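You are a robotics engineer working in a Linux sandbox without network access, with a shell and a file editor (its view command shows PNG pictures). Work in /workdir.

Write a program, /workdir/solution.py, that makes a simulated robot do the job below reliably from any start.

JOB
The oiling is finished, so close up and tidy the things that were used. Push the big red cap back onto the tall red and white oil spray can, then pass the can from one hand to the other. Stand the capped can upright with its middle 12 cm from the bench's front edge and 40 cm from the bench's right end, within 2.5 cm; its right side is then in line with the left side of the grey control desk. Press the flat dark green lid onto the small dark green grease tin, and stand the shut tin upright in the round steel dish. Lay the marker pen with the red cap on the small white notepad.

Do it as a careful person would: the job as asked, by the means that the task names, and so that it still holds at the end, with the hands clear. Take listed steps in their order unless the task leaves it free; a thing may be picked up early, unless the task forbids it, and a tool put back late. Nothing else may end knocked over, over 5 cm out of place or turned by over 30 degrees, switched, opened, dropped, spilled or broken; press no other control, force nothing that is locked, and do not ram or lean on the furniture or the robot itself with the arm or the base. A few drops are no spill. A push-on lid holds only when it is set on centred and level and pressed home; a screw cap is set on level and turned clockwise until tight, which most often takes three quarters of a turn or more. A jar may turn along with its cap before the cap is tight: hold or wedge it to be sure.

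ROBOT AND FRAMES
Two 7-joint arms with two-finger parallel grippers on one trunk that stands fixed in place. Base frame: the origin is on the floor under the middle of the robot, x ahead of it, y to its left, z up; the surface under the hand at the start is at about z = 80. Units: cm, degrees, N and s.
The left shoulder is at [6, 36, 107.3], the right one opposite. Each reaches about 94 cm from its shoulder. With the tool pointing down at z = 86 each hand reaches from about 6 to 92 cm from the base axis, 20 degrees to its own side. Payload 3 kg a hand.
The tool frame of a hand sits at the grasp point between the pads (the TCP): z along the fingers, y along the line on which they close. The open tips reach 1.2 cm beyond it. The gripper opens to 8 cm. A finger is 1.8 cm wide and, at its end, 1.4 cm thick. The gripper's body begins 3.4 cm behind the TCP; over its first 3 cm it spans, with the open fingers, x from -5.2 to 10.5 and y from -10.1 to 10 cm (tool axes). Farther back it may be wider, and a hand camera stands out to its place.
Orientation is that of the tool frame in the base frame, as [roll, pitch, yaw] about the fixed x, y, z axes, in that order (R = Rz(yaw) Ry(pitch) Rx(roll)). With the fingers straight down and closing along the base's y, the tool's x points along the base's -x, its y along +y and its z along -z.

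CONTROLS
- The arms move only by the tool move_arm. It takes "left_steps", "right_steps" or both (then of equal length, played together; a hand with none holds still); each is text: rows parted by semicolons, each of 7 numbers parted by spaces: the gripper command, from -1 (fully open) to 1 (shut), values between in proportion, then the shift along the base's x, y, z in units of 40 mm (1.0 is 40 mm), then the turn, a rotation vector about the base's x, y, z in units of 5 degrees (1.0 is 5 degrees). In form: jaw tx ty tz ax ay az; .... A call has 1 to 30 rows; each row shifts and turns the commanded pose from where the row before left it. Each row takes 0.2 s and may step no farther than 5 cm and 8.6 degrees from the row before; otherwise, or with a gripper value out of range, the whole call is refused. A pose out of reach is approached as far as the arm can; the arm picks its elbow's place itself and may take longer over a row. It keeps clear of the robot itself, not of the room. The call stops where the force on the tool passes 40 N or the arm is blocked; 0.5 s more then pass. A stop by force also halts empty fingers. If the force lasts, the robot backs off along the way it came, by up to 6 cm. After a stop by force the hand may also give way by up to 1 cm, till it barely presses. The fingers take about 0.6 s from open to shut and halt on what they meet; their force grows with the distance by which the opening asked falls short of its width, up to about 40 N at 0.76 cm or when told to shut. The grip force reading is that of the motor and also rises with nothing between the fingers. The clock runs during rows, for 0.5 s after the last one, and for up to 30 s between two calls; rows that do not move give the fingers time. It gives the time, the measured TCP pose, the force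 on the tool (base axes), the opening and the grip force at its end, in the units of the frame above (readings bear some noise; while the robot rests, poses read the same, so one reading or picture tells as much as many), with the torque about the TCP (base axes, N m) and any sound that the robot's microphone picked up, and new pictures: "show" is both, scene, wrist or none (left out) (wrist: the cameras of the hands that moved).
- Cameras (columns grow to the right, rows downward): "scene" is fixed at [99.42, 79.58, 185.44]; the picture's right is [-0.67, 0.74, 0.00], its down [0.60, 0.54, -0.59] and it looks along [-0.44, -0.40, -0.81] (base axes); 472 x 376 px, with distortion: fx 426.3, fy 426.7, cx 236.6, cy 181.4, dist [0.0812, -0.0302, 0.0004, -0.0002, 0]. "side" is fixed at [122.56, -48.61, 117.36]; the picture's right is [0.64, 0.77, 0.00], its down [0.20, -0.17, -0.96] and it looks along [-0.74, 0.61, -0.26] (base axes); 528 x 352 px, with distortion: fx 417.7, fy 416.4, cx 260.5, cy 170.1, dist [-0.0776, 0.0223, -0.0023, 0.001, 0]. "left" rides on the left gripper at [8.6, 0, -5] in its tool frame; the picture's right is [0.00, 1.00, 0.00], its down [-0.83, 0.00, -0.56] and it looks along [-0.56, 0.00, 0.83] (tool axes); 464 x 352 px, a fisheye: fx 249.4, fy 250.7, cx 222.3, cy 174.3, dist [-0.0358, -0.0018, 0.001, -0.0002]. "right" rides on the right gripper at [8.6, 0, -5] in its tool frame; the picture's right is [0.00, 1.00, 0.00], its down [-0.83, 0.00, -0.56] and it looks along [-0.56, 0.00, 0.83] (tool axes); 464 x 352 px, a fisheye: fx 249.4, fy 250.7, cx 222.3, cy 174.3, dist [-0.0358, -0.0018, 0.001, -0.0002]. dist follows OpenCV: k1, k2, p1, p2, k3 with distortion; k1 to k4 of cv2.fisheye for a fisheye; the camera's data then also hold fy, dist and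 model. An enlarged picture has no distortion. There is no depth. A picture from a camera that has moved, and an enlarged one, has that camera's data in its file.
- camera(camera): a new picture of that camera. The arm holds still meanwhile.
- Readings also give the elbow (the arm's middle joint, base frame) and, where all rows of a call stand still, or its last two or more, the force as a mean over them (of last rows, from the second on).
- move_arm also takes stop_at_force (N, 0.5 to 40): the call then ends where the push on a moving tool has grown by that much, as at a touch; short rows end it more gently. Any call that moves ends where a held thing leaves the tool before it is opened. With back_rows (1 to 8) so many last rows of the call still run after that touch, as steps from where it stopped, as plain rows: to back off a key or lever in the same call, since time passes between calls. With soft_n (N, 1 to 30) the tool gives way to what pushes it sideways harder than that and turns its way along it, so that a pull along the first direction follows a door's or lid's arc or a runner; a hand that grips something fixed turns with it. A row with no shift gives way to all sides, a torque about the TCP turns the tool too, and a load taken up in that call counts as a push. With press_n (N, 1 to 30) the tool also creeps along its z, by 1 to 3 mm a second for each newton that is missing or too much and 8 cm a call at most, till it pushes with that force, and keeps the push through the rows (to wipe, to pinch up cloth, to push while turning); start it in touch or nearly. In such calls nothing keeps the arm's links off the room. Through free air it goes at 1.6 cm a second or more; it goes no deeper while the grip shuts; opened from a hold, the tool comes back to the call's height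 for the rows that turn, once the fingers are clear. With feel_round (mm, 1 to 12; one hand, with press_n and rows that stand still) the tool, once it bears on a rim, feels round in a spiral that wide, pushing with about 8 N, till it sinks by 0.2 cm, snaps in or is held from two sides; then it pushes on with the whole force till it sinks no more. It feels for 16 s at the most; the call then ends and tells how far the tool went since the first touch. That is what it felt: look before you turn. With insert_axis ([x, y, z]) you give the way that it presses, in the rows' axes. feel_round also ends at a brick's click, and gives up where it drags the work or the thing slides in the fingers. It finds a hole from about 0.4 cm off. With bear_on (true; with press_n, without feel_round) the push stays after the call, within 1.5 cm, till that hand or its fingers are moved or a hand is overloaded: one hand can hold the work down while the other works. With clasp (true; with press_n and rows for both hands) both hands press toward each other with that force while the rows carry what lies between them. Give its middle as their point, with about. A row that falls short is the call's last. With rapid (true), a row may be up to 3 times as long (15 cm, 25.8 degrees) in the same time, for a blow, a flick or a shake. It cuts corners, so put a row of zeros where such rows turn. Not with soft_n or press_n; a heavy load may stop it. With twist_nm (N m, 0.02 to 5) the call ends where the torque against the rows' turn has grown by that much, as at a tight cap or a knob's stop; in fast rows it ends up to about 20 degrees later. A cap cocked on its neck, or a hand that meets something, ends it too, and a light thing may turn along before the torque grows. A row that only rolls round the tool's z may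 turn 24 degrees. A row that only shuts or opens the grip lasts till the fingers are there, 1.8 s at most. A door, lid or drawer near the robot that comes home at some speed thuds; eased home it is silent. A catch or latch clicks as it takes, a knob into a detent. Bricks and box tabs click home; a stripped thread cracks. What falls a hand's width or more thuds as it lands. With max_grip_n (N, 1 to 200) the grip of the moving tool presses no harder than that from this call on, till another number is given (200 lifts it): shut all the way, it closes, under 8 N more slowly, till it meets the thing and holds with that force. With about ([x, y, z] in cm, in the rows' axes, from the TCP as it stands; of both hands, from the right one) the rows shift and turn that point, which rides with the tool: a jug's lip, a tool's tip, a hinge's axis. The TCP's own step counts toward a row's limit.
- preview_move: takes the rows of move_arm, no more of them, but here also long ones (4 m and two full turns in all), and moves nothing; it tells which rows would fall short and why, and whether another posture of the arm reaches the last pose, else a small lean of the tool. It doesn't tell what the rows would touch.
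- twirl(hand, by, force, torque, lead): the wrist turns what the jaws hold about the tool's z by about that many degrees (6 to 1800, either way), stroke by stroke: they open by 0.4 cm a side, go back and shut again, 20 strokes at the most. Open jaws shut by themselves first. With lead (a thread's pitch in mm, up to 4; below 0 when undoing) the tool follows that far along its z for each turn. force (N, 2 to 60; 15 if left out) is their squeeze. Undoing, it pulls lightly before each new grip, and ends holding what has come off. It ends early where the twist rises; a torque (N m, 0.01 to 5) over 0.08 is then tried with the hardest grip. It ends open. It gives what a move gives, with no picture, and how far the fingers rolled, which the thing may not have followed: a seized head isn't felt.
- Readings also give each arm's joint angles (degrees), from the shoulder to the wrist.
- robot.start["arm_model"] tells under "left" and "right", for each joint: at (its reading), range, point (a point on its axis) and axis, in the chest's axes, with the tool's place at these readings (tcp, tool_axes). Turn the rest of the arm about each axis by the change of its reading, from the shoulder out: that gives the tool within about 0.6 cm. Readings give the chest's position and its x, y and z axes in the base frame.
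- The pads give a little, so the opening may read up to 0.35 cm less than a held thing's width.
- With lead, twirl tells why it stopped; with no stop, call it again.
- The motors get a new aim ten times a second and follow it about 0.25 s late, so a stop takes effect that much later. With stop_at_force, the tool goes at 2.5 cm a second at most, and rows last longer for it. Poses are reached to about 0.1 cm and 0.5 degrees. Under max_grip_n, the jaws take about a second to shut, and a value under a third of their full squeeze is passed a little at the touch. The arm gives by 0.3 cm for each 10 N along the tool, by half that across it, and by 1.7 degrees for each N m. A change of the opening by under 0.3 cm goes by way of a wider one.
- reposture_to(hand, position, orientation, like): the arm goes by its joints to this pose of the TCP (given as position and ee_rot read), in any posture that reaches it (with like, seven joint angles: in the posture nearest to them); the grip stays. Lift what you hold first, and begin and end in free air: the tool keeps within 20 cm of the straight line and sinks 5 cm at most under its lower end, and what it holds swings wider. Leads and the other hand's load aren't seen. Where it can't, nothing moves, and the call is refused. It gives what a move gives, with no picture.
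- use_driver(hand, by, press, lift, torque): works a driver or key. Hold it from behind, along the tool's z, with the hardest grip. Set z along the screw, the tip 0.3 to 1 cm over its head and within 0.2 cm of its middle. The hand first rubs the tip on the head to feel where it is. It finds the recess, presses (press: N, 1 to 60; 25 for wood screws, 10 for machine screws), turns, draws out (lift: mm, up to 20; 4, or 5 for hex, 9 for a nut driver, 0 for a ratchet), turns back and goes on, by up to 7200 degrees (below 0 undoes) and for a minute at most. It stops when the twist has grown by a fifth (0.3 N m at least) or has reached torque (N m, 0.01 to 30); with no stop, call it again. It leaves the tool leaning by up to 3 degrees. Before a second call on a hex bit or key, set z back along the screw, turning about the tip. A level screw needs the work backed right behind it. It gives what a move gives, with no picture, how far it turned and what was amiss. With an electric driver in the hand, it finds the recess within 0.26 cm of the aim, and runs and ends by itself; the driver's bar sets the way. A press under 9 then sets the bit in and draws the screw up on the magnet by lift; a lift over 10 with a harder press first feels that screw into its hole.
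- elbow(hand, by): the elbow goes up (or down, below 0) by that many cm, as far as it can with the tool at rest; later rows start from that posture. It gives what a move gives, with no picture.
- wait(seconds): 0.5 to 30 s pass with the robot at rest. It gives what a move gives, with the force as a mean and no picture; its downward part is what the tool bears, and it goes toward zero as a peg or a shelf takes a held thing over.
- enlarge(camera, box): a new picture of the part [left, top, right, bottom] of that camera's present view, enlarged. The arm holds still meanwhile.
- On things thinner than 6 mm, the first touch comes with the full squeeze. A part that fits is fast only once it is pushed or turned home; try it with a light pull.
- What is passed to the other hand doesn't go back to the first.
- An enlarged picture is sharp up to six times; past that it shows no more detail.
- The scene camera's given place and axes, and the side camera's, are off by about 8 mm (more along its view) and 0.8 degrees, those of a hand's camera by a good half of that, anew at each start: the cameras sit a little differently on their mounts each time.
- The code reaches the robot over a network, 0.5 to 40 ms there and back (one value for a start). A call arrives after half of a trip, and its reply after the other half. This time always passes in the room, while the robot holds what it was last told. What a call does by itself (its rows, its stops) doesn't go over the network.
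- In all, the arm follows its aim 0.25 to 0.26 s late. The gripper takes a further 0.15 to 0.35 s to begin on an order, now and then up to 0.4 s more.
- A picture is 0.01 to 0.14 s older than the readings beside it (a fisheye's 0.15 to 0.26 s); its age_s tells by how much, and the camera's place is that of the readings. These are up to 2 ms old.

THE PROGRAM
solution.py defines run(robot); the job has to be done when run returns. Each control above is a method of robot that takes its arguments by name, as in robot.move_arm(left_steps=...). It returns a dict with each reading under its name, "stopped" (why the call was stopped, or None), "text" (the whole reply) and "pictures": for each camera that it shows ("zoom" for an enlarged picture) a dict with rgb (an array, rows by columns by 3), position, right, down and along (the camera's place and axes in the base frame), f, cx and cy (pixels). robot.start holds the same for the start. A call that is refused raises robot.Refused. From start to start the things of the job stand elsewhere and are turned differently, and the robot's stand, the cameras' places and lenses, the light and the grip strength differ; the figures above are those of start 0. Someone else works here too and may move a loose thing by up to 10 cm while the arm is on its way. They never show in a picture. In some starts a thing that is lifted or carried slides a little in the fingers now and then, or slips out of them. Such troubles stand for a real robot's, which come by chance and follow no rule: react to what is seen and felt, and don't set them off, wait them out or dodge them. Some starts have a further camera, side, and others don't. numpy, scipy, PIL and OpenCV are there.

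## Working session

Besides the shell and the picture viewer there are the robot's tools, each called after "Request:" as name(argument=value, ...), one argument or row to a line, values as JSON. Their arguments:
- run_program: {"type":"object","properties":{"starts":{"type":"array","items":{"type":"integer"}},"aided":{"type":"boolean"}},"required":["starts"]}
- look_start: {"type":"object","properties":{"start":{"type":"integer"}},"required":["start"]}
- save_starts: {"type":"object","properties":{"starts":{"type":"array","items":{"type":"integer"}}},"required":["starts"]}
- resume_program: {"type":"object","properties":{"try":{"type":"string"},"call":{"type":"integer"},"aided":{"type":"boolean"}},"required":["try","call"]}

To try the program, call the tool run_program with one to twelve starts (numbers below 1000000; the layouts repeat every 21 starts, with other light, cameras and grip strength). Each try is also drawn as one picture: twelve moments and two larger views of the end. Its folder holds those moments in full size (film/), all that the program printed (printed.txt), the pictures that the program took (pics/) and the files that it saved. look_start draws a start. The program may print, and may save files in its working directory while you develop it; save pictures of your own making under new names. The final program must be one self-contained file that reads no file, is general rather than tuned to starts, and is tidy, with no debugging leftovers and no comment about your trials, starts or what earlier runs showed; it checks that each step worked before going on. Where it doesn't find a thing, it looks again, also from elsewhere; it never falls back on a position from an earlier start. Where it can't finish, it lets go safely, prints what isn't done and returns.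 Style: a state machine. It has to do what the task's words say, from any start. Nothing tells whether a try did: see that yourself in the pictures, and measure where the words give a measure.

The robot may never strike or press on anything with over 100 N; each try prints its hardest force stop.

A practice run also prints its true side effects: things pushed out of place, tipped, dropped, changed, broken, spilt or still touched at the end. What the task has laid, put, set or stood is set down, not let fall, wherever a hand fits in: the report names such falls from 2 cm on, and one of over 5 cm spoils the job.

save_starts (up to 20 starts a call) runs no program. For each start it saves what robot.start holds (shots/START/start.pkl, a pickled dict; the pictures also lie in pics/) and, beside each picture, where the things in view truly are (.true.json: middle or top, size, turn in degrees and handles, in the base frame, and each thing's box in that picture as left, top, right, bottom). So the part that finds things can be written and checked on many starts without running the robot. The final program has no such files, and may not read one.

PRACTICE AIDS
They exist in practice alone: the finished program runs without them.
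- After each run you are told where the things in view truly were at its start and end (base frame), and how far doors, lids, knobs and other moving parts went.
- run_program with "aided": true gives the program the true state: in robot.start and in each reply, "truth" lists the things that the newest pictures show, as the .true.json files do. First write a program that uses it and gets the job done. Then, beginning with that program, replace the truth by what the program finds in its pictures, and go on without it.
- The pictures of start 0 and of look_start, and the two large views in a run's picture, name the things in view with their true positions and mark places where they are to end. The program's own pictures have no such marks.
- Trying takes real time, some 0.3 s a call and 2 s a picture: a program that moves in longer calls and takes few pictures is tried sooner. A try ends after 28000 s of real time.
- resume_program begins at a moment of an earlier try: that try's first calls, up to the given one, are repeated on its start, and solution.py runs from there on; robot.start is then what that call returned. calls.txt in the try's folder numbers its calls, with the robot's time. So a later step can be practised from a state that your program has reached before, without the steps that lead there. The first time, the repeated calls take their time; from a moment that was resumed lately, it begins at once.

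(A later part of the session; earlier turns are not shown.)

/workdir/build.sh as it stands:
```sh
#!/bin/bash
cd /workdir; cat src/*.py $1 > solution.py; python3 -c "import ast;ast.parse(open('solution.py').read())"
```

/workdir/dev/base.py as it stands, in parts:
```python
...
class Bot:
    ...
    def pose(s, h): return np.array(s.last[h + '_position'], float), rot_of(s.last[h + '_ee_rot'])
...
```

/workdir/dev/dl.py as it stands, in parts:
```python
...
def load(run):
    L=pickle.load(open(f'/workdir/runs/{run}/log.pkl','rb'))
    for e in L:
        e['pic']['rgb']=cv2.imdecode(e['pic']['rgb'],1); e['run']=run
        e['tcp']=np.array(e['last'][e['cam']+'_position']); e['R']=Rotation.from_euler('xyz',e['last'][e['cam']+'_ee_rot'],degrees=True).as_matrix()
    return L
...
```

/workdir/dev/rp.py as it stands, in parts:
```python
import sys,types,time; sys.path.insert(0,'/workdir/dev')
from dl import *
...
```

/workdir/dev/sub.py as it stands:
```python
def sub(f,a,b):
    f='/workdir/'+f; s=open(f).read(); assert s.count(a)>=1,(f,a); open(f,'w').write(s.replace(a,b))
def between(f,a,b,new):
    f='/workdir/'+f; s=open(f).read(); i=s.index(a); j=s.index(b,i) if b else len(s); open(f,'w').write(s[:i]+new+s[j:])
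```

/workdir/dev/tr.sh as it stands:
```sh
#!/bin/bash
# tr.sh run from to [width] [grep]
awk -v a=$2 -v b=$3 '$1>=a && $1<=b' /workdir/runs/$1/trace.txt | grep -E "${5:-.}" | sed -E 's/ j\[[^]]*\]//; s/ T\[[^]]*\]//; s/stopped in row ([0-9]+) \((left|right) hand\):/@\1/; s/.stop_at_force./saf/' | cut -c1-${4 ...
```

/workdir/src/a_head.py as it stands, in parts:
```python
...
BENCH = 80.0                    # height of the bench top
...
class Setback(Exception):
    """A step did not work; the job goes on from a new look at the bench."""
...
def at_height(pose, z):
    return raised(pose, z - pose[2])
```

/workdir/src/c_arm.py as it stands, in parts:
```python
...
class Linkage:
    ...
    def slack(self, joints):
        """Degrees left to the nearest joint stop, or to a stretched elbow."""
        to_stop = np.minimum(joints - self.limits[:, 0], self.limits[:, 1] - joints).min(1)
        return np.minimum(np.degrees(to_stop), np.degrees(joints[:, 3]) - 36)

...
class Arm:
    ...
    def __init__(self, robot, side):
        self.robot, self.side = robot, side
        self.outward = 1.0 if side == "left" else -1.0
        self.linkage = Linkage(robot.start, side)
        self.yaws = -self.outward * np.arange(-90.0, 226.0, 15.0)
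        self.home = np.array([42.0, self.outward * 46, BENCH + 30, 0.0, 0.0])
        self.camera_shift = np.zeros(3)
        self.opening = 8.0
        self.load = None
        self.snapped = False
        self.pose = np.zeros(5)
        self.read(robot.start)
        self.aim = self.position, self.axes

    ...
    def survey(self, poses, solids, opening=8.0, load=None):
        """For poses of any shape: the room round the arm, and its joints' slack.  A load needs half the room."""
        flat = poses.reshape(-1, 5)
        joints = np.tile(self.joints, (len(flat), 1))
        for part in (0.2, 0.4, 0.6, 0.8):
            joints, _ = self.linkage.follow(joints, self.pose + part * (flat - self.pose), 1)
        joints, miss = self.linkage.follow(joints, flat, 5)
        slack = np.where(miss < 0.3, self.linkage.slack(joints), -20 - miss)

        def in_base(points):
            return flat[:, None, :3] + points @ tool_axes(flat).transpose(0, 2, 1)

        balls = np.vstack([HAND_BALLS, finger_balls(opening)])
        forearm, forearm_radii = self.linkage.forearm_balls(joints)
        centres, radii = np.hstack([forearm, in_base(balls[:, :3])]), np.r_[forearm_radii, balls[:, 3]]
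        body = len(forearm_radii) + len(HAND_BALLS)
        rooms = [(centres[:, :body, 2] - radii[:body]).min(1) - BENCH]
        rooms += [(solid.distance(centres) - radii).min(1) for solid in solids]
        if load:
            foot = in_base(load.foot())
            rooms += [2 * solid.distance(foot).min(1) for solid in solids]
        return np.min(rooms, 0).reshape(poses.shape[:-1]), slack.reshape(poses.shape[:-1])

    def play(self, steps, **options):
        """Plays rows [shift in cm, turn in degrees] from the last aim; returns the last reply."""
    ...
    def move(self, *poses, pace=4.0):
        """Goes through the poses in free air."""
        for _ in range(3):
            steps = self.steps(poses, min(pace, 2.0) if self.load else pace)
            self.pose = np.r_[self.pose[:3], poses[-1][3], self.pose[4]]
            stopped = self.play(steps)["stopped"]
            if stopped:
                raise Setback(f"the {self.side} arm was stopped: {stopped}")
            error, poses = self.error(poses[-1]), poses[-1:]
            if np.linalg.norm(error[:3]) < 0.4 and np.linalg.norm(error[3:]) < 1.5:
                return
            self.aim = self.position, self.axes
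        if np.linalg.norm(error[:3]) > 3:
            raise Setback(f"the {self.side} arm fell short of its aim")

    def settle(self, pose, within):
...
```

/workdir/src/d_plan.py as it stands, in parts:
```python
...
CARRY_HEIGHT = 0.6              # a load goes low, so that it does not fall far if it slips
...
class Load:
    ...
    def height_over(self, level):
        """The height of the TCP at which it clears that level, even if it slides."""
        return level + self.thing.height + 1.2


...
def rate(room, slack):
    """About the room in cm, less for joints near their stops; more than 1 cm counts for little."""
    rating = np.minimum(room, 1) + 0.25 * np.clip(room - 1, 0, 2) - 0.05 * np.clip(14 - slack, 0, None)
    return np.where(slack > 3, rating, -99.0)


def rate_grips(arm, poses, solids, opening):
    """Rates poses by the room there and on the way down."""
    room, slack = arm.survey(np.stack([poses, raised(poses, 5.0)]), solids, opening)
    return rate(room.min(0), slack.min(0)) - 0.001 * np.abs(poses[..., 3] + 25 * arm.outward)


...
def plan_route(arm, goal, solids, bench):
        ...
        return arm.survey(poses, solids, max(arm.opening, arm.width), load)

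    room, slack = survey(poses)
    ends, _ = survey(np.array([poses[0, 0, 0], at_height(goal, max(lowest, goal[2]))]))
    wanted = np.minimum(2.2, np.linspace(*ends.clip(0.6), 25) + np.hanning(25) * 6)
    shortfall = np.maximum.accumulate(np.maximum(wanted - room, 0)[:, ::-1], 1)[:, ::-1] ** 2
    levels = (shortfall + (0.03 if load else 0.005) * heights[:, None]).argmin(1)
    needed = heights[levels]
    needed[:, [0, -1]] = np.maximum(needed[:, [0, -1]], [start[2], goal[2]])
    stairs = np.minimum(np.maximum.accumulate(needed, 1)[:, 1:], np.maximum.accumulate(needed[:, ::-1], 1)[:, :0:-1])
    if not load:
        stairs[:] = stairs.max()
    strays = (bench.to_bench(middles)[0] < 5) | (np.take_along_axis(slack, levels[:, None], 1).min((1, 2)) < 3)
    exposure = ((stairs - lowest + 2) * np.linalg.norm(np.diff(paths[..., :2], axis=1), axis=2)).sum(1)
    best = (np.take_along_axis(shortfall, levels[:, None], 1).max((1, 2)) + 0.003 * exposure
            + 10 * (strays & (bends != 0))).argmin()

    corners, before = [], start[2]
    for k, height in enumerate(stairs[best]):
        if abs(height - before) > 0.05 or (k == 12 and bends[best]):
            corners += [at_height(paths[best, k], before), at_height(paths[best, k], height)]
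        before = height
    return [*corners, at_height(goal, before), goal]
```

```bash
cd /workdir && cp -r src dev/old/src3 && cat > /tmp/e1.py <<'EOF'
import sys; sys.path.insert(0,'/workdir/dev')
from sub import *
sub('src/d_plan.py','''    if load:
        lowest = load.height_over(BENCH + CARRY_HEIGHT)
    else:
        lowest = max(start[2], goal[2], 0 if near else BENCH + 21)
''','''    if load:
        lowest = load.height_over(BENCH + CARRY_HEIGHT)
    else:
        lowest = max(start[2], goal[2]) if near else BENCH + 21
''')
sub('src/d_plan.py','''    needed[:, [0, -1]] = np.maximum(needed[:, [0, -1]], [start[2], goal[2]])
    stairs = np.minimum(np.maximum.accumulate(needed, 1)[:, 1:], np.maximum.accumulate(needed[:, ::-1], 1)[:, :0:-1])
    if not load:
        stairs[:] = stairs.max()
''','''    if not load:
        return [at_height(pose, max(pose[2], needed.max())) for pose in (start, goal)] + [goal]

    needed[:, [0, -1]] = np.maximum(needed[:, [0, -1]], [start[2], goal[2]])
    stairs = np.minimum(np.maximum.accumulate(needed, 1)[:, 1:], np.maximum.accumulate(needed[:, ::-1], 1)[:, :0:-1])
''')
sub('src/d_plan.py','''    return rate(room.min(0), slack.min(0)) - 0.001 * np.abs(poses[..., 3] + 25 * arm.outward)
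''','''    rating = rate(room.min(0), slack.min(0)) - 0.001 * np.abs(poses[..., 3] + 25 * arm.outward)
    for aim in arm.missed_aims:
        rating -= 0.7 * (np.linalg.norm((poses - aim) * [1, 1, 0, 0.15, 0], axis=-1) < 5)
    return rating
''')
sub('src/c_arm.py','''        self.snapped = False
        self.pose = np.zeros(5)
''','''        self.snapped = False
        self.missed_aims = []
        self.pose = np.zeros(5)
''')
sub('src/c_arm.py','''            stopped = self.play(steps)["stopped"]
            if stopped:
                raise Setback(f"the {self.side} arm was stopped: {stopped}")
            error, poses = self.error(poses[-1]), poses[-1:]
            if np.linalg.norm(error[:3]) < 0.4 and np.linalg.norm(error[3:]) < 1.5:
                return
            self.aim = self.position, self.axes
        if np.linalg.norm(error[:3]) > 3:
            raise Setback(f"the {self.side} arm fell short of its aim")
''','''            stopped = self.play(steps)["stopped"]
            error, poses = self.error(poses[-1]), poses[-1:]
            if stopped or (np.linalg.norm(error[:3]) < 0.4 and np.linalg.norm(error[3:]) < 1.5):
                break
            self.aim = self.position, self.axes
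        if stopped or np.linalg.norm(error[:3]) > 3:
            self.missed_aims.append(poses[-1])
            raise Setback(f"the {self.side} arm fell short of its aim: {stopped or 'out of reach'}")
''')
EOF
python3 /tmp/e1.py && ./build.sh dev/hook.py && echo ok
```

```text
ok
```

Request:
run_program(
  starts=[7,28,49,44,45,50],
  aided=true,
)

```text
start 7: the program ran to its end; ended at 387 s after 224 calls; force stops 0; side effects: none; picture: runs/021_start7/film.png
truly, at the start (base frame, cm): penetrating oil can middle [76.0, 20.3, 88.1], turned -167.0 degrees; front of the bench top [63.2, 35.0, 80.0], turned -90.0 degrees; grease tin middle [75.8, 3.9, 82.5], turned -118.0 degrees; parts dish top [59.1, 14.4, 81.4], turned 123.0 degrees; marker pen middle [73.5, -20.4, 80.9], turned 80.0 degrees; pad of test records middle [56.1, -20.3, 80.4], turned 30.0 degrees; lid middle [70.0, 35.0, 82.3], turned -90.0 degrees; steel parts dish middle [59.1, 14.4, 82.1], turned 123.0 degrees; grease tin lid middle [72.0, -7.0, 80.5], turned -90.0 degrees
truly, at the end (base frame, cm): penetrating oil can middle [61.3, -4.8, 88.1], turned 132.0 degrees; front of the bench top [63.2, 35.0, 80.0], turned -90.0 degrees; grease tin middle [58.8, 14.4, 83.9], turned -117.0 degrees; parts dish top [59.1, 14.4, 81.4], turned 123.0 degrees; marker pen middle [56.4, -20.3, 81.7], turned 30.0 degrees; pad of test records middle [56.1, -20.3, 80.4], turned 30.0 degrees; grease tin lid middle [58.8, 14.4, 86.2], turned -31.0 degrees
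truly, parts that move: spring feeder slide slides from 0 (shut) to 66 (open) mm: 0 at the start, 0 to 0 on the way, 0 at the end; upper coils slides from 0 (shut) to 8 (open) mm: 0 at the start, 0 to 0 on the way, 0 at the end
shut_tin: the lid slipped out of the left hand
   at call 118
The job is done.

start 28: the program ran to its end; ended at 324 s after 191 calls; force stops 0; side effects: none; picture: runs/021_start28/film.png
truly, at the start (base frame, cm): penetrating oil can middle [76.0, 20.3, 88.1], turned -167.0 degrees; front of the bench top [63.2, 35.0, 80.0], turned -90.0 degrees; grease tin middle [75.8, 3.9, 82.5], turned -118.0 degrees; parts dish top [59.1, 14.4, 81.4], turned 123.0 degrees; marker pen middle [73.5, -20.4, 80.9], turned 80.0 degrees; pad of test records middle [56.1, -20.3, 80.4], turned 30.0 degrees; grease tin lid middle [72.0, -7.0, 80.5], turned -90.0 degrees; steel parts dish middle [59.1, 14.4, 82.1], turned 123.0 degrees; lid middle [70.0, 35.0, 82.3], turned -90.0 degrees
truly, at the end (base frame, cm): penetrating oil can middle [61.4, -5.0, 88.1], turned 133.0 degrees; front of the bench top [63.2, 35.0, 80.0], turned -90.0 degrees; grease tin middle [58.7, 14.4, 83.9], turned -117.0 degrees; parts dish top [59.1, 14.4, 81.4], turned 123.0 degrees; marker pen middle [56.4, -20.3, 81.7], turned 29.0 degrees; pad of test records middle [56.1, -20.3, 80.4], turned 30.0 degrees; grease tin lid middle [58.7, 14.4, 86.2], turned -151.0 degrees
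truly, parts that move: spring feeder slide slides from 0 (shut) to 66 (open) mm: 0 at the start, 0 to 0 on the way, 0 at the end; cap pusher slides from 0 (shut) to 83 (open) mm: 0 at the start, 0 to 0 on the way, 0 at the end; upper coils slides from 0 (shut) to 8 (open) mm: 0 at the start, 0 to 0 on the way, 0 at the end
The job is done.

start 49: the program ran to its end; ended at 342 s after 195 calls; force stops 0; side effects: none; picture: runs/021_start49/film.png
truly, at the start (base frame, cm): penetrating oil can middle [76.0, 20.3, 88.1], turned -167.0 degrees; front of the bench top [63.2, 35.0, 80.0], turned -90.0 degrees; grease tin middle [75.8, 3.9, 82.5], turned -118.0 degrees; parts dish top [59.1, 14.4, 81.4], turned 123.0 degrees; marker pen middle [73.5, -20.4, 80.9], turned 80.0 degrees; pad of test records middle [56.1, -20.3, 80.4], turned 30.0 degrees; lid middle [70.0, 35.0, 82.3], turned -90.0 degrees; steel parts dish middle [59.1, 14.4, 82.1], turned 123.0 degrees; grease tin lid middle [72.0, -7.0, 80.5], turned -90.0 degrees; end cap middle [86.5, -20.6, 82.9], turned -50.0 degrees; end cap middle [86.7, -25.7, 82.9], turned -10.0 degrees; spring feeder slide middle [97.0, 22.5, 82.6], slid to 0.0 (shut 0.0, open 6.6); red disc part middle [96.1, 39.5, 83.9], turned -90.0 degrees; end cap middle [86.7, -15.7, 82.9], turned -90.0 degrees; tray of finished cylinders middle [84.2, -20.5, 80.6], turned -90.0 degrees; finished cylinder middle [86.5, -20.6, 81.5], turned -50.0 degrees
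truly, at the end (base frame, cm): penetrating oil can middle [61.1, -4.8, 88.1], turned 133.0 degrees; front of the bench top [63.2, 35.0, 80.0], turned -90.0 degrees; grease tin middle [59.0, 14.4, 83.9], turned -116.0 degrees; parts dish top [59.1, 14.4, 81.4], turned 123.0 degrees; marker pen middle [56.4, -20.3, 81.7], turned 30.0 degrees; pad of test records middle [56.1, -20.3, 80.4], turned 30.0 degrees; grease tin lid middle [59.0, 14.4, 86.2], turned -119.0 degrees
truly, parts that move: spring feeder slide slides from 0 (shut) to 66 (open) mm: 0 at the start, 0 to 0 on the way, 0 at the end; upper coils slides from 0 (shut) to 8 (open) mm: 0 at the start, 0 to 0 on the way, 0 at the end
The job is done.

start 44: the program ran to its end; ended at 458 s after 262 calls; force stops 0; side effects: none; picture: runs/021_start44/film.png
truly, at the start (base frame, cm): penetrating oil can middle [74.3, 24.3, 88.1], turned -111.0 degrees; front of the bench top [63.2, 40.0, 80.0], turned -90.0 degrees; grease tin middle [73.7, 5.7, 82.5], turned -139.0 degrees; parts dish top [60.8, 14.9, 81.4], turned -178.0 degrees; marker pen middle [73.0, -16.0, 80.9], turned -90.0 degrees; pad of test records middle [64.1, -16.6, 80.4], turned -111.0 degrees; end cap middle [86.7, -20.7, 82.9], turned -10.0 degrees; end cap middle [86.5, -15.6, 82.9], turned -50.0 degrees; reject tray middle [84.2, -32.0, 80.6], turned -90.0 degrees; finished cylinder middle [86.7, -20.7, 81.5], turned -10.0 degrees; steel parts dish middle [60.8, 14.9, 82.1], turned -178.0 degrees; tray of finished cylinders middle [84.2, -15.5, 80.6], turned -90.0 degrees; finished cylinder middle [86.5, -15.6, 81.5], turned -50.0 degrees; lid middle [70.0, 40.0, 82.3], turned -90.0 degrees;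 end cap middle [86.7, -10.7, 82.9], turned -90.0 degrees; grease tin lid middle [72.0, -2.0, 80.5], turned -90.0 degrees
truly, at the end (base frame, cm): penetrating oil can middle [61.3, -0.2, 88.1], turned 155.0 degrees; front of the bench top [63.2, 40.0, 80.0], turned -90.0 degrees; grease tin middle [60.5, 15.2, 83.9], turned 177.0 degrees; parts dish top [60.8, 14.9, 81.4], turned -178.0 degrees; marker pen middle [63.6, -16.8, 81.7], turned -111.0 degrees; pad of test records middle [64.1, -16.6, 80.4], turned -111.0 degrees; grease tin lid middle [60.5, 15.2, 86.2], turned 149.0 degrees
truly, parts that move: spring feeder slide slides from 0 (shut) to 66 (open) mm: 0 at the start, 0 to 0 on the way, 0 at the end; upper coils slides from 0 (shut) to 8 (open) mm: 0 at the start, 0 to 0 on the way, 0 at the end
cap_can: the cap slipped out of the left hand
   at call 57
pass_can: the can slipped out of the left hand
   at call 120
The job is done.

start 45: the program ran to its end; ended at 320 s after 189 calls; force stops 0; side effects: none; picture: runs/021_start45/film.png
truly, at the start (base frame, cm): penetrating oil can middle [67.3, 18.7, 88.1], turned -61.0 degrees; front of the bench top [58.2, 30.0, 80.0], turned -90.0 degrees; grease tin middle [70.8, 0.7, 82.5], turned -21.0 degrees; parts dish top [51.0, 18.0, 81.4], turned 102.0 degrees; marker pen middle [67.4, -22.6, 80.9], turned -101.0 degrees; pad of test records middle [50.7, -24.7, 80.4], turned 28.0 degrees; lid middle [65.0, 30.0, 82.3], turned -90.0 degrees; end cap middle [81.7, -30.7, 82.9], turned -10.0 degrees; end cap middle [81.5, -25.6, 82.9], turned -50.0 degrees; grease tin lid middle [67.0, -12.0, 80.5], turned -90.0 degrees; tray of finished cylinders middle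 [79.2, -25.5, 80.6], turned -90.0 degrees; end cap middle [81.7, -20.7, 82.9], turned -90.0 degrees; finished cylinder middle [81.7, -30.7, 81.5], turned -10.0 degrees; finished cylinder middle [81.5, -25.6, 81.5], turned -50.0 degrees; finished cylinder middle [81.7, -20.7, 81.5], turned -90.0 degrees; steel parts dish middle [51.0, 18.0, 82.1], turned 102.0 degrees
truly, at the end (base frame, cm): penetrating oil can middle [55.9, -9.8, 88.1], turned -120.0 degrees; front of the bench top [58.2, 30.0, 80.0], turned -90.0 degrees; grease tin middle [50.9, 18.1, 83.9], turned -36.0 degrees; parts dish top [51.0, 18.0, 81.4], turned 102.0 degrees; marker pen middle [50.5, -24.7, 81.7], turned -152.0 degrees; pad of test records middle [50.7, -24.7, 80.4], turned 28.0 degrees; grease tin lid middle [50.9, 18.1, 86.2], turned 165.0 degrees; steel parts dish middle [51.0, 18.0, 82.1], turned 102.0 degrees; lid middle [55.9, -9.8, 95.3], turned -135.0 degrees
truly, parts that move: spring feeder slide slides from 0 (shut) to 66 (open) mm: 0 at the start, 0 to 0 on the way, 0 at the end; upper coils slides from 0 (shut) to 8 (open) mm: 0 at the start, 0 to 0 on the way, 0 at the end
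The job is done.

start 50: the program ran to its end; ended at 350 s after 195 calls; force stops 0; side effects: none; picture: runs/021_start50/film.png
truly, at the start (base frame, cm): penetrating oil can middle [70.3, 19.4, 88.1], turned -54.0 degrees; front of the bench top [58.2, 35.0, 80.0], turned -90.0 degrees; grease tin middle [68.8, 2.7, 82.5], turned -113.0 degrees; parts dish top [52.4, 14.9, 81.4], turned 108.0 degrees; marker pen middle [64.8, -19.0, 80.9], turned 155.0 degrees; pad of test records middle [49.4, -19.8, 80.4], turned -170.0 degrees; grease tin lid middle [67.0, -7.0, 80.5], turned -90.0 degrees; steel parts dish middle [52.4, 14.9, 82.1], turned 108.0 degrees; lid middle [65.0, 35.0, 82.3], turned -90.0 degrees; end cap middle [81.7, -15.6, 82.9], turned -90.0 degrees; end cap middle [81.5, -20.6, 82.9], turned -50.0 degrees; tray of finished cylinders middle [79.2, -20.5, 80.6], turned -90.0 degrees; finished cylinder middle [81.7, -15.6, 81.5], turned -90.0 degrees; end cap middle [81.7, -25.6, 82.9], turned -10.0 degrees; finished cylinder middle [81.5, -20.6, 81.5], turned -50.0 degrees
truly, at the end (base frame, cm): penetrating oil can middle [55.4, -5.1, 88.1], turned -124.0 degrees; front of the bench top [58.2, 35.0, 80.0], turned -90.0 degrees; grease tin middle [52.0, 15.0, 83.9], turned -126.0 degrees; parts dish top [52.4, 14.9, 81.4], turned 108.0 degrees; marker pen middle [49.0, -19.6, 81.7], turned -170.0 degrees; pad of test records middle [49.4, -19.8, 80.4], turned -170.0 degrees; grease tin lid middle [52.0, 15.0, 86.2], turned -133.0 degrees; steel parts dish middle [52.4, 14.9, 82.1], turned 108.0 degrees
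truly, parts that move: spring feeder slide slides from 0 (shut) to 66 (open) mm: 0 at the start, 0 to 0 on the way, 0 at the end; upper coils slides from 0 (shut) to 8 (open) mm: 0 at the start, 0 to 0 on the way, 0 at the end
The job is done.
```

Request:
run_program(
  starts=[51,52,53,54,55,56,57,58,59,60,61,62],
  aided=true,
)

```text
start 51: the program ran to its end; ended at 342 s after 195 calls; force stops 0; side effects: none; picture: runs/022_start51/film.png
truly, at the start (base frame, cm): penetrating oil can middle [74.6, 23.2, 88.1], turned -75.0 degrees; front of the bench top [63.2, 35.0, 80.0], turned -90.0 degrees; grease tin middle [75.9, 4.6, 82.5], turned -75.0 degrees; parts dish top [56.5, 19.1, 81.4], turned 89.0 degrees; marker pen middle [51.6, -17.1, 80.9], turned 105.0 degrees; pad of test records middle [64.9, -19.4, 80.4], turned 33.0 degrees; steel parts dish middle [56.5, 19.1, 82.1], turned 89.0 degrees; lid middle [70.0, 35.0, 82.3], turned -90.0 degrees; grease tin lid middle [72.0, -7.0, 80.5], turned -90.0 degrees; end cap middle [86.7, -15.7, 82.9], turned -90.0 degrees; end cap middle [86.5, -20.6, 82.9], turned -50.0 degrees; tray of finished cylinders middle [84.2, -20.5, 80.6], turned -90.0 degrees; upper coils middle [97.0, 21.3, 92.9], slid to 0.0 (shut 0.0, open 0.8); end cap middle [86.7, -25.7, 82.9], turned -10.0 degrees; finished cylinder middle [86.7, -15.7, 81.5], turned -90.0 degrees; finished cylinder middle [86.5, -20.6, 81.5], turned -50.0 degrees
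truly, at the end (base frame, cm): penetrating oil can middle [61.0, -5.1, 88.1], turned -134.0 degrees; front of the bench top [63.2, 35.0, 80.0], turned -90.0 degrees; grease tin middle [56.1, 18.9, 83.9], turned -75.0 degrees; parts dish top [56.5, 19.1, 81.4], turned 89.0 degrees; marker pen middle [65.0, -19.4, 81.7], turned 48.0 degrees; pad of test records middle [64.9, -19.4, 80.4], turned 33.0 degrees; grease tin lid middle [56.1, 18.9, 86.2], turned -165.0 degrees; steel parts dish middle [56.5, 19.1, 82.1], turned 89.0 degrees
truly, parts that move: upper coils slides from 0 (shut) to 8 (open) mm: 0 at the start, 0 to 0 on the way, 0 at the end; spring feeder slide slides from 0 (shut) to 66 (open) mm: 0 at the start, 0 to 0 on the way, 0 at the end
The job is done.

start 52: the program ran to its end; ended at 402 s after 227 calls; force stops 0; side effects: none; picture: runs/022_start52/film.png
truly, at the start (base frame, cm): penetrating oil can middle [69.6, 29.5, 88.1], turned 10.0 degrees; front of the bench top [63.2, 40.0, 80.0], turned -90.0 degrees; grease tin middle [71.9, 4.4, 82.5], turned -101.0 degrees; parts dish top [61.2, 17.0, 81.4], turned -90.0 degrees; marker pen middle [72.7, -13.0, 80.9], turned -59.0 degrees; pad of test records middle [58.6, -16.5, 80.4], turned 46.0 degrees; grease tin lid middle [72.0, -2.0, 80.5], turned -90.0 degrees; steel parts dish middle [61.2, 17.0, 82.1], turned -90.0 degrees; lid middle [70.0, 40.0, 82.3], turned -90.0 degrees
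truly, at the end (base frame, cm): penetrating oil can middle [61.3, -0.3, 88.1], turned -50.0 degrees; front of the bench top [63.2, 40.0, 80.0], turned -90.0 degrees; grease tin middle [60.9, 16.9, 83.9], turned -102.0 degrees; parts dish top [61.2, 17.0, 81.4], turned -90.0 degrees; marker pen middle [58.9, -16.4, 81.7], turned 47.0 degrees; pad of test records middle [58.6, -16.5, 80.4], turned 46.0 degrees; grease tin lid middle [60.9, 16.9, 86.2], turned 164.0 degrees; steel parts dish middle [61.2, 17.0, 82.1], turned -90.0 degrees
truly, parts that move: spring feeder slide slides from 0 (shut) to 66 (open) mm: 0 at the start, 0 to 0 on the way, 0 at the end; upper coils slides from 0 (shut) to 8 (open) mm: 0 at the start, 0 to 0 on the way, 0 at the end
   off 173 pen [1.9 9.4] [70.7, -22.3, 80.9] 18
lay_pen: the pen is not seen where it was
   at call 173
The job is done.

start 53: the program ran to its end; ended at 388 s after 210 calls; force stops 0; side effects: none; picture: runs/022_start53/film.png
truly, at the start (base frame, cm): penetrating oil can middle [76.2, 23.0, 88.1], turned -90.0 degrees; front of the bench top [68.2, 35.0, 80.0], turned -90.0 degrees; grease tin middle [81.7, 1.8, 82.5], turned -152.0 degrees; parts dish top [66.2, 12.0, 81.4], turned -90.0 degrees; marker pen middle [74.3, -20.3, 80.9], turned 97.0 degrees; pad of test records middle [59.9, -21.5, 80.4], turned -138.0 degrees; lid middle [75.0, 35.0, 82.3], turned -90.0 degrees; steel parts dish middle [66.2, 12.0, 82.1], turned -90.0 degrees
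truly, at the end (base frame, cm): penetrating oil can middle [66.5, -5.1, 88.1], turned -160.0 degrees; front of the bench top [68.2, 35.0, 80.0], turned -90.0 degrees; grease tin middle [66.0, 12.1, 83.9], turned -122.0 degrees; parts dish top [66.2, 12.0, 81.4], turned -90.0 degrees; marker pen middle [60.2, -21.7, 81.7], turned 42.0 degrees; pad of test records middle [59.9, -21.5, 80.4], turned -138.0 degrees
truly, parts that move: upper coils slides from 0 (shut) to 8 (open) mm: 0 at the start, 0 to 0 on the way, 0 at the end; spring feeder slide slides from 0 (shut) to 66 (open) mm: 0 at the start, 0 to 0 on the way, 0 at the end
The job is done.

start 54: the program ran to its end; ended at 376 s after 209 calls; force stops 0; side effects: none; picture: runs/022_start54/film.png
truly, at the start (base frame, cm): penetrating oil can middle [75.7, 25.4, 88.1], turned 79.0 degrees; front of the bench top [63.2, 40.0, 80.0], turned -90.0 degrees; grease tin middle [52.7, 0.8, 82.5], turned 6.0 degrees; parts dish top [56.2, 21.3, 81.4], turned -32.0 degrees; marker pen middle [70.0, -6.9, 80.9], turned -178.0 degrees; pad of test records middle [55.9, -13.1, 80.4], turned -77.0 degrees; lid middle [70.0, 40.0, 82.3], turned -90.0 degrees; steel parts dish middle [56.2, 21.3, 82.1], turned -32.0 degrees; grease tin lid middle [72.0, -2.0, 80.5], turned -90.0 degrees
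truly, at the end (base frame, cm): penetrating oil can middle [60.9, 0.1, 88.1], turned 39.0 degrees; front of the bench top [63.2, 40.0, 80.0], turned -90.0 degrees; grease tin middle [55.9, 21.3, 83.9], turned 82.0 degrees; parts dish top [56.2, 21.3, 81.4], turned -32.0 degrees; marker pen middle [56.0, -13.1, 81.7], turned 104.0 degrees; pad of test records middle [55.9, -13.1, 80.4], turned -77.0 degrees; grease tin lid middle [55.9, 21.3, 86.2], turned -59.0 degrees; steel parts dish middle [56.2, 21.3, 82.1], turned -32.0 degrees
truly, parts that move: spring feeder slide slides from 0 (shut) to 66 (open) mm: 0 at the start, 0 to 0 on the way, 0 at the end; upper coils slides from 0 (shut) to 8 (open) mm: 0 at the start, 0 to 0 on the way, 0 at the end
The job is done.

start 55: the program ran to its end; ended at 353 s after 202 calls; force stops 0; side effects: none; picture: runs/022_start55/film.png
truly, at the start (base frame, cm): penetrating oil can middle [70.5, 14.3, 88.1], turned 140.0 degrees; front of the bench top [58.2, 30.0, 80.0], turned -90.0 degrees; grease tin middle [55.9, -0.7, 82.5], turned -100.0 degrees; parts dish top [52.3, 14.3, 81.4], turned 148.0 degrees; marker pen middle [68.0, -26.0, 80.9], turned -90.0 degrees; pad of test records middle [52.1, -23.8, 80.4], turned -160.0 degrees; lid middle [65.0, 30.0, 82.3], turned -90.0 degrees; steel parts dish middle [52.3, 14.3, 82.1], turned 148.0 degrees; grease tin lid middle [67.0, -12.0, 80.5], turned -90.0 degrees; end cap middle [81.5, -25.6, 82.9], turned -50.0 degrees; end cap middle [81.7, -20.7, 82.9], turned -90.0 degrees; end cap middle [81.7, -30.7, 82.9], turned -10.0 degrees; tray of finished cylinders middle [79.2, -25.5, 80.6], turned -90.0 degrees
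truly, at the end (base frame, cm): penetrating oil can middle [56.3, -9.7, 88.1], turned 81.0 degrees; front of the bench top [58.2, 30.0, 80.0], turned -90.0 degrees; grease tin middle [52.4, 14.1, 83.9], turned -40.0 degrees; parts dish top [52.3, 14.3, 81.4], turned 148.0 degrees; marker pen middle [51.9, -23.6, 81.7], turned -160.0 degrees; pad of test records middle [52.1, -23.8, 80.4], turned -160.0 degrees; grease tin lid middle [52.4, 14.1, 86.2], turned -61.0 degrees; lid middle [56.3, -9.7, 95.3], turned -165.0 degrees; steel parts dish middle [52.3, 14.3, 82.1], turned 148.0 degrees
truly, parts that move: spring feeder slide slides from 0 (shut) to 66 (open) mm: 0 at the start, 0 to 0 on the way, 0 at the end; cap pusher slides from 0 (shut) to 83 (open) mm: 0 at the start, 0 to 0 on the way, 0 at the end; upper coils slides from 0 (shut) to 8 (open) mm: 0 at the start, 0 to 0 on the way, 0 at the end
The job is done.

start 56: the program ran to its end; ended at 393 s after 212 calls; force stops 0; side effects: none; picture: runs/022_start56/film.png
truly, at the start (base frame, cm): penetrating oil can middle [66.2, 28.0, 88.1], turned -90.0 degrees; front of the bench top [58.2, 40.0, 80.0], turned -90.0 degrees; grease tin middle [63.6, 5.4, 82.5], turned -56.0 degrees; parts dish top [52.9, 25.9, 81.4], turned 175.0 degrees; marker pen middle [68.0, -16.0, 80.9], turned -90.0 degrees; pad of test records middle [50.2, -15.2, 80.4], turned -60.0 degrees; steel parts dish middle [52.9, 25.9, 82.1], turned 175.0 degrees; lid middle [65.0, 40.0, 82.3], turned -90.0 degrees; grease tin lid middle [67.0, -2.0, 80.5], turned -90.0 degrees; upper coils middle [92.0, 26.3, 92.9], slid to 0.0 (shut 0.0, open 0.8); end cap middle [81.5, -15.6, 82.9], turned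 -50.0 degrees
truly, at the end (base frame, cm): penetrating oil can middle [56.3, -0.4, 88.1], turned -150.0 degrees; front of the bench top [58.2, 40.0, 80.0], turned -90.0 degrees; grease tin middle [52.9, 25.9, 83.9], turned -86.0 degrees; parts dish top [52.9, 25.9, 81.4], turned 175.0 degrees; marker pen middle [50.1, -15.3, 81.7], turned -60.0 degrees; pad of test records middle [50.2, -15.2, 80.4], turned -60.0 degrees; grease tin lid middle [52.9, 25.9, 86.2], turned -89.0 degrees; steel parts dish middle [52.9, 25.9, 82.1], turned 175.0 degrees
truly, parts that move: upper coils slides from 0 (shut) to 8 (open) mm: 0 at the start, 0 to 0 on the way, 0 at the end; spring feeder slide slides from 0 (shut) to 66 (open) mm: 0 at the start, 0 to 0 on the way, 0 at the end
The job is done.

start 57: the program ran to its end; ended at 349 s after 200 calls; force stops 0; side effects: none; picture: runs/022_start57/film.png
truly, at the start (base frame, cm): penetrating oil can middle [74.9, 20.6, 88.1], turned 24.0 degrees; front of the bench top [63.2, 35.0, 80.0], turned -90.0 degrees; grease tin middle [74.3, 11.4, 82.5], turned 172.0 degrees; parts dish top [61.2, 12.0, 81.4], turned -90.0 degrees; marker pen middle [70.3, -21.1, 80.9], turned -74.0 degrees; pad of test records middle [55.8, -20.6, 80.4], turned -3.0 degrees; steel parts dish middle [61.2, 12.0, 82.1], turned -90.0 degrees; lid middle [70.0, 35.0, 82.3], turned -90.0 degrees; grease tin lid middle [72.0, -7.0, 80.5], turned -90.0 degrees
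truly, at the end (base frame, cm): penetrating oil can middle [62.0, -5.1, 88.1], turned -6.0 degrees; front of the bench top [63.2, 35.0, 80.0], turned -90.0 degrees; grease tin middle [61.0, 11.9, 83.9], turned 173.0 degrees; parts dish top [61.2, 12.0, 81.4], turned -90.0 degrees; marker pen middle [55.7, -20.3, 81.7], turned 177.0 degrees; pad of test records middle [55.8, -20.6, 80.4], turned -3.0 degrees
truly, parts that move: spring feeder slide slides from 0 (shut) to 66 (open) mm: 0 at the start, 0 to 0 on the way, 0 at the end; upper coils slides from 0 (shut) to 8 (open) mm: 0 at the start, 0 to 0 on the way, 0 at the end
The job is done.

start 58: the program ran to its end; ended at 527 s after 275 calls; force stops 0; side effects: none; picture: runs/022_start58/film.png
truly, at the start (base frame, cm): penetrating oil can middle [80.2, 23.7, 88.1], turned 51.0 degrees; front of the bench top [68.2, 35.0, 80.0], turned -90.0 degrees; grease tin middle [75.4, 11.2, 82.5], turned -123.0 degrees; parts dish top [62.5, 15.3, 81.4], turned -5.0 degrees; marker pen middle [78.0, -21.0, 80.9], turned -90.0 degrees; pad of test records middle [68.7, -20.8, 80.4], turned -173.0 degrees; lid middle [75.0, 35.0, 82.3], turned -90.0 degrees; steel parts dish middle [62.5, 15.3, 82.1], turned -5.0 degrees
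truly, at the end (base frame, cm): penetrating oil can middle [66.0, -4.8, 88.1], turned -10.0 degrees; front of the bench top [68.2, 35.0, 80.0], turned -90.0 degrees; grease tin middle [62.5, 15.2, 83.9], turned -123.0 degrees; parts dish top [62.5, 15.3, 81.4], turned -5.0 degrees; marker pen middle [68.8, -20.7, 81.7], turned -173.0 degrees; pad of test records middle [68.7, -20.8, 80.4], turned -173.0 degrees; grease tin lid middle [62.5, 15.2, 86.2], turned -135.0 degrees
truly, parts that move: upper coils slides from 0 (shut) to 8 (open) mm: 0 at the start, 0 to 0 on the way, 0 at the end; spring feeder slide slides from 0 (shut) to 66 (open) mm: 0 at the start, 0 to 0 on the way, 0 at the end; cap pusher slides from 0 (shut) to 83 (open) mm: 0 at the start, 0 to 0 on the way, 0 at the end
make_room: the pen slipped out of the right hand
   at call 56
cap_can: the cap slipped out of the left hand
   at call 106
   off 274 pen [-1.1  0. ] [68.8, -20.7, 81.7] 0
The job is done.

start 59: the program ran to its end; ended at 383 s after 223 calls; force stops 0; side effects: none; picture: runs/022_start59/film.png
truly, at the start (base frame, cm): penetrating oil can middle [72.3, 22.6, 88.1], turned 133.0 degrees; front of the bench top [63.2, 35.0, 80.0], turned -90.0 degrees; grease tin middle [75.6, 3.2, 82.5], turned -143.0 degrees; parts dish top [56.0, 11.7, 81.4], turned 20.0 degrees; marker pen middle [72.3, -18.7, 80.9], turned -69.0 degrees; pad of test records middle [57.2, -20.5, 80.4], turned -106.0 degrees; lid middle [70.0, 35.0, 82.3], turned -90.0 degrees; steel parts dish middle [56.0, 11.7, 82.1], turned 20.0 degrees; grease tin lid middle [72.0, -7.0, 80.5], turned -90.0 degrees; end cap middle [86.5, -20.6, 82.9], turned -50.0 degrees;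 end cap middle [86.7, -15.7, 82.9], turned -90.0 degrees
truly, at the end (base frame, cm): penetrating oil can middle [61.1, -5.2, 88.1], turned 73.0 degrees; front of the bench top [63.2, 35.0, 80.0], turned -90.0 degrees; grease tin middle [55.8, 11.8, 83.9], turned -143.0 degrees; parts dish top [56.0, 11.7, 81.4], turned 20.0 degrees; marker pen middle [57.4, -20.5, 81.7], turned 74.0 degrees; pad of test records middle [57.2, -20.5, 80.4], turned -106.0 degrees; grease tin lid middle [55.8, 11.8, 86.2], turned -166.0 degrees
truly, parts that move: upper coils slides from 0 (shut) to 8 (open) mm: 0 at the start, 0 to 0 on the way, 0 at the end; spring feeder slide slides from 0 (shut) to 66 (open) mm: 0 at the start, 0 to 0 on the way, 0 at the end
lay_pen: the pen slipped out of the right hand
   at call 170
The job is done.

start 60: the program ran to its end; ended at 404 s after 224 calls; force stops 0; side effects: none; picture: runs/022_start60/film.png
truly, at the start (base frame, cm): penetrating oil can middle [80.9, 28.7, 88.1], turned 111.0 degrees; front of the bench top [68.2, 40.0, 80.0], turned -90.0 degrees; grease tin middle [79.1, 9.6, 82.5], turned 180.0 degrees; parts dish top [60.0, 21.5, 81.4], turned 99.0 degrees; marker pen middle [76.8, -16.1, 80.9], turned -129.0 degrees; pad of test records middle [66.2, -15.0, 80.4], turned -90.0 degrees; grease tin lid middle [77.0, -2.0, 80.5], turned -90.0 degrees; end cap middle [91.7, -20.7, 82.9], turned -10.0 degrees; tray of finished cylinders middle [89.2, -15.5, 80.6], turned -90.0 degrees; end cap middle [91.5, -15.6, 82.9], turned -50.0 degrees; finished cylinder middle [91.7, -20.7, 81.5], turned -10.0 degrees; end cap middle [91.7, -10.7, 82.9], turned -90.0 degrees; finished cylinder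 middle [91.5, -15.6, 81.5], turned -50.0 degrees; reject tray middle [89.2, -32.0, 80.6], turned -90.0 degrees
truly, at the end (base frame, cm): penetrating oil can middle [66.2, 0.1, 88.1], turned 11.0 degrees; front of the bench top [68.2, 40.0, 80.0], turned -90.0 degrees; grease tin middle [59.7, 21.6, 83.9], turned 179.0 degrees; parts dish top [60.0, 21.5, 81.4], turned 99.0 degrees; marker pen middle [66.0, -14.8, 81.7], turned -90.0 degrees; pad of test records middle [66.2, -15.0, 80.4], turned -90.0 degrees; grease tin lid middle [59.7, 21.6, 86.2], turned -136.0 degrees; steel parts dish middle [60.0, 21.5, 82.1], turned 99.0 degrees
truly, parts that move: upper coils slides from 0 (shut) to 8 (open) mm: 0 at the start, 0 to 0 on the way, 0 at the end; spring feeder slide slides from 0 (shut) to 66 (open) mm: 0 at the start, 0 to 0 on the way, 0 at the end
cap_can: the cap slipped out of the left hand
   at call 56
The job is done.

start 61: the program ran to its end; ended at 445 s after 253 calls; force stops 0; side effects: none; picture: runs/022_start61/film.png
truly, at the start (base frame, cm): penetrating oil can middle [71.0, 19.7, 88.1], turned -75.0 degrees; front of the bench top [58.2, 30.0, 80.0], turned -90.0 degrees; grease tin middle [54.1, -0.1, 82.5], turned 68.0 degrees; parts dish top [52.4, 28.8, 81.4], turned 1.0 degrees; marker pen middle [64.1, -25.7, 80.9], turned 71.0 degrees; pad of test records middle [51.1, -23.7, 80.4], turned 36.0 degrees; lid middle [65.0, 30.0, 82.3], turned -90.0 degrees; grease tin lid middle [67.0, -12.0, 80.5], turned -90.0 degrees; steel parts dish middle [52.4, 28.8, 82.1], turned 1.0 degrees; end cap middle [81.7, -20.7, 82.9], turned -90.0 degrees; end cap middle [81.5, -25.6, 82.9], turned -50.0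 degrees; tray of finished cylinders middle [79.2, -25.5, 80.6], turned -90.0 degrees; finished cylinder middle [81.7, -20.7, 81.5], turned -90.0 degrees; finished cylinder middle [81.5, -25.6, 81.5], turned -50.0 degrees; end cap middle [81.7, -30.7, 82.9], turned -10.0 degrees; red disc part middle [91.1, 34.5, 83.9], turned -90.0 degrees
truly, at the end (base frame, cm): penetrating oil can middle [56.1, -9.9, 88.1], turned -147.0 degrees; front of the bench top [58.2, 30.0, 80.0], turned -90.0 degrees; grease tin middle [52.5, 29.1, 83.9], turned 113.0 degrees; parts dish top [52.4, 28.8, 81.4], turned 1.0 degrees; marker pen middle [51.2, -23.5, 81.7], turned 51.0 degrees; pad of test records middle [51.1, -23.7, 80.4], turned 36.0 degrees; grease tin lid middle [52.5, 29.1, 86.2], turned 6.0 degrees; steel parts dish middle [52.4, 28.8, 82.1], turned 1.0 degrees; lid middle [56.1, -9.9, 95.3], turned 3.0 degrees
truly, parts that move: spring feeder slide slides from 0 (shut) to 66 (open) mm: 0 at the start, 0 to 0 on the way, 0 at the end; upper coils slides from 0 (shut) to 8 (open) mm: 0 at the start, 0 to 0 on the way, 0 at the end
shut_tin: the lid slipped out of the left hand
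   at call 128
The job is done.

start 62: the program ran to its end; ended at 380 s after 214 calls; force stops 0; side effects: none; picture: runs/022_start62/film.png
truly, at the start (base frame, cm): penetrating oil can middle [75.6, 26.8, 88.1], turned -137.0 degrees; front of the bench top [63.2, 40.0, 80.0], turned -90.0 degrees; grease tin middle [74.6, 15.9, 82.5], turned 82.0 degrees; parts dish top [58.1, 22.5, 81.4], turned -15.0 degrees; marker pen middle [72.8, -13.3, 80.9], turned -101.0 degrees; pad of test records middle [61.2, -13.0, 80.4], turned -133.0 degrees; grease tin lid middle [72.0, -2.0, 80.5], turned -90.0 degrees; end cap middle [86.7, -10.6, 82.9], turned -90.0 degrees; end cap middle [86.5, -15.6, 82.9], turned -50.0 degrees; steel parts dish middle [58.1, 22.5, 82.1], turned -15.0 degrees; tray of finished cylinders middle [84.2, -15.5, 80.6], turned -90.0 degrees; finished cylinder middle [86.7, -10.6, 81.5], turned -90.0 degrees; finished cylinder middle [86.5, -15.6, 81.5], turned -50.0 degrees; end cap middle [86.7, -20.6, 82.9], turned -10.0 degrees; lid middle [70.0, 40.0, 82.3], turned -90.0 degrees; finished cylinder middle [86.7, -20.6, 81.5], turned -10.0 degrees
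truly, at the end (base frame, cm): penetrating oil can middle [60.9, 0.1, 88.1], turned 164.0 degrees; front of the bench top [63.2, 40.0, 80.0], turned -90.0 degrees; grease tin middle [57.9, 22.6, 83.9], turned 67.0 degrees; parts dish top [58.1, 22.5, 81.4], turned -15.0 degrees; marker pen middle [61.5, -13.4, 81.7], turned 47.0 degrees; pad of test records middle [61.2, -13.0, 80.4], turned -133.0 degrees; grease tin lid middle [57.9, 22.6, 86.2], turned -90.0 degrees; steel parts dish middle [58.1, 22.5, 82.1], turned -15.0 degrees
truly, parts that move: upper coils slides from 0 (shut) to 8 (open) mm: 0 at the start, 0 to 0 on the way, 0 at the end; spring feeder slide slides from 0 (shut) to 66 (open) mm: 0 at the start, 0 to 0 on the way, 0 at the end
shut_tin: no hand gets at the lid
   at call 110
The job is done.
```

```bash
cd /workdir && dev/tr.sh 021_start44 53 58 200; echo; dev/tr.sh 022_start58 103 107 200; echo; dev/tr.sh 022_start60 53 57 200; echo; dev/tr.sh 022_start62 103 135 170 'seen|pic|close|route'
```

```text
53 pic left cap_can/pick/look_again
53   seen cap [ 0.02 -0.07], lid [  0.38 -27.35] missing []
54 t109.9 cap_can/pick/feel l n14 {saf: 5.0} -> [69.86, 39.94, 81.99] [-179.8, -0.1, 165.2] w8.00 F[-0.5, 0.1, 0.0]  
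55 t110.7 cap_can/pick/settle l n1  -> [69.98, 39.89, 82.07] [-179.8, -0.1, 165.2] w8.00 F[1.5, 0.2, 0.4]  
56 t112.3 cap_can/pick/close/set_opening l n1  -> [69.98, 39.88, 82.2] [179.8, 0.2, 165.2] w6.48 F[0.05, 0.04, 0.22]  
56   route cap 0.6s (70 40 h0.0) (70 40 h0.0) (70 40 h4.1) (62 29 h4.1) (62 29 h4.1) (64 29 h4.1) (64 29 h12.6) (67 27 h12.6) (67 27 h21.6) (74 24 h21.6) (74 24 h21.0)
57 t115.9 cap_can/bring/travel/move l n30  -> [64.26, 32.1, 86.37] [-180.0, 0.4, 165.4] w0.00 F[-1.3, -0.9, -0.4] @13 the held thing left the tool 
58 t116.7 draw_back/draw_back/halt l n1  -> [64.35, 32.21, 86.34] [-180.0, 0.4, 165.5] w0.00 F[0.23, 0.18, 0.13]  

103 t239.1 cap_can/pick/feel l n14 {saf: 5.0} -> [74.9, 34.77, 82.27] [-179.9, 7.9, 150.2] w8.01 F[-1.2, 0.1, -0.5]  
104 t239.8 cap_can/pick/settle l n1  -> [74.99, 34.83, 82.14] [-179.9, 7.9, 150.2] w8.01 F[-0.5, 0.3, 0.0]  
105 t241.5 cap_can/pick/close/set_opening l n1  -> [75.0, 34.85, 82.05] [-179.9, 7.9, 150.2] w6.51 F[0.13, 0.17, 0.15]  
105   route cap 1.0s (75 35 h0.0) (75 35 h0.0) (75 35 h4.3) (76 33 h4.3) (76 33 h12.8) (78 30 h12.8) (78 30 h21.8) (81 24 h21.8) (81 24 h21.1)
106 t245.0 cap_can/bring/travel/move l n29  -> [75.67, 33.36, 87.14] [179.9, 7.6, 150.3] w0.00 F[-0.7, 0.0, 1.2] @10 the held thing left the tool 
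107 t245.7 draw_back/draw_back/halt l n1  -> [75.64, 33.34, 86.98] [180.0, 7.5, 150.3] w0.00 F[-0.19, -0.11, -0.28]  

53 pic left cap_can/pick/look_again
53   seen cap [0.11 0.02] missing []
54 t122.8 cap_can/pick/feel l n14 {saf: 5.0} -> [75.02, 40.04, 82.07] [-179.8, 8.1, 149.9] w7.96 F[0.3, 0.6, 1.2]  
55 t124.4 cap_can/pick/close/set_opening l n1  -> [75.01, 40.04, 82.07] [-179.8, 8.1, 149.9] w6.50 F[0.01, -0.03, 0.2]  
55   route cap 0.6s (75 40 h0.0) (75 40 h0.0) (75 40 h4.3) (72 35 h4.3) (72 35 h5.3) (72 34 h5.3) (72 34 h6.3) (69 30 h6.3) (69 30 h6.3) (70 30 h6.3) (70 30 h12.8) (73 29 h12.8) (73 29 h21.8) (81 29 h
56 t127.7 cap_can/bring/travel/move l n30  -> [72.08, 34.94, 86.49] [-179.8, 8.2, 150.0] w0.00 F[-0.1, -0.5, 0.0] @11 the held thing left the tool 
57 t128.4 draw_back/draw_back/halt l n1  -> [72.09, 34.95, 86.49] [-179.8, 8.2, 150.0] w0.00 F[-0.13, -0.04, 0.05]  

103 t180.5 pass_can/close/set_opening r n1  -> [60.87, -0.35, 91.99] [123.7, -89.8, 146.5] w6.52 F[-1.26, 0.22, 0.06]  
115 pic right survey/look_round
118 pic right survey/look_round
122 pic left survey/look_round
125 pic left survey/look_round
125   seen dish [0.32 0.57], pad [-0.06  0.2 ], can [0.22 0.26], tin [0.18 0.33], pen [0.07 0.13], lid [-0.1   0.07] missing []
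126 t226.8 shut_tin/pick/travel/move l n20  -> [56.76, -24.85, 101.09] [-179.9, -0.4, -165.2] w6.88 F[0.2, 0.2, -1.2]  {'left hand out of reach, approached as far as the 
127 t227.6 shut_tin/pick/travel/move l n1  -> [56.73, -24.85, 101.11] [-179.9, -0.4, -165.3] w6.88 F[0.5, 0.7, -0.2]  {'left hand out of reach, approached as far as the a
128 t228.3 shut_tin/pick/travel/move l n1  -> [56.66, -24.94, 100.98] [-179.9, -0.4, -165.3] w6.88 F[1.2, -0.2, 0.0]  {'left hand out of reach, approached as far as the a
129 t229.0 shut_tin/pick/travel/descend/move l n1  -> [56.65, -24.94, 100.99] [-179.9, -0.4, -165.3] w6.88 F[-0.2, 0.5, -0.3]  {'left hand out of reach, approached as far
130 t229.9 shut_tin/pick/travel/descend/move l n1  -> [56.65, -24.94, 100.99] [-179.9, -0.4, -165.3] w6.88 F[0.4, -0.6, -0.2]  {'left hand out of reach, approached as far
131 t230.7 shut_tin/pick/travel/descend/move l n1  -> [56.6, -24.97, 101.0] [180.0, 0.0, -164.7] w6.88 F[0.0, -0.5, 0.7]  {'left hand out of reach, approached as far as t
132 t236.8 shut_tin/pick/travel/descend/feel l n28 {saf: 5.0} -> [56.61, -24.85, 86.85] [179.9, -0.1, -164.8] w6.88 F[-0.1, 0.4, 0.2]  
133 t237.5 shut_tin/pick/look_again l n1  -> [56.62, -24.86, 86.89] [179.9, -0.1, -164.8] w6.88 F[0.0, -0.05, 0.37]  
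134 pic left shut_tin/pick/look_again
134   seen lid [0.13 0.09] missing []
135 t238.5 shut_tin/pick/descend/move l n1  -> [57.14, -25.61, 86.67] [179.9, -0.1, -165.3] w6.88 F[-0.2, -0.5, -0.2]  
```

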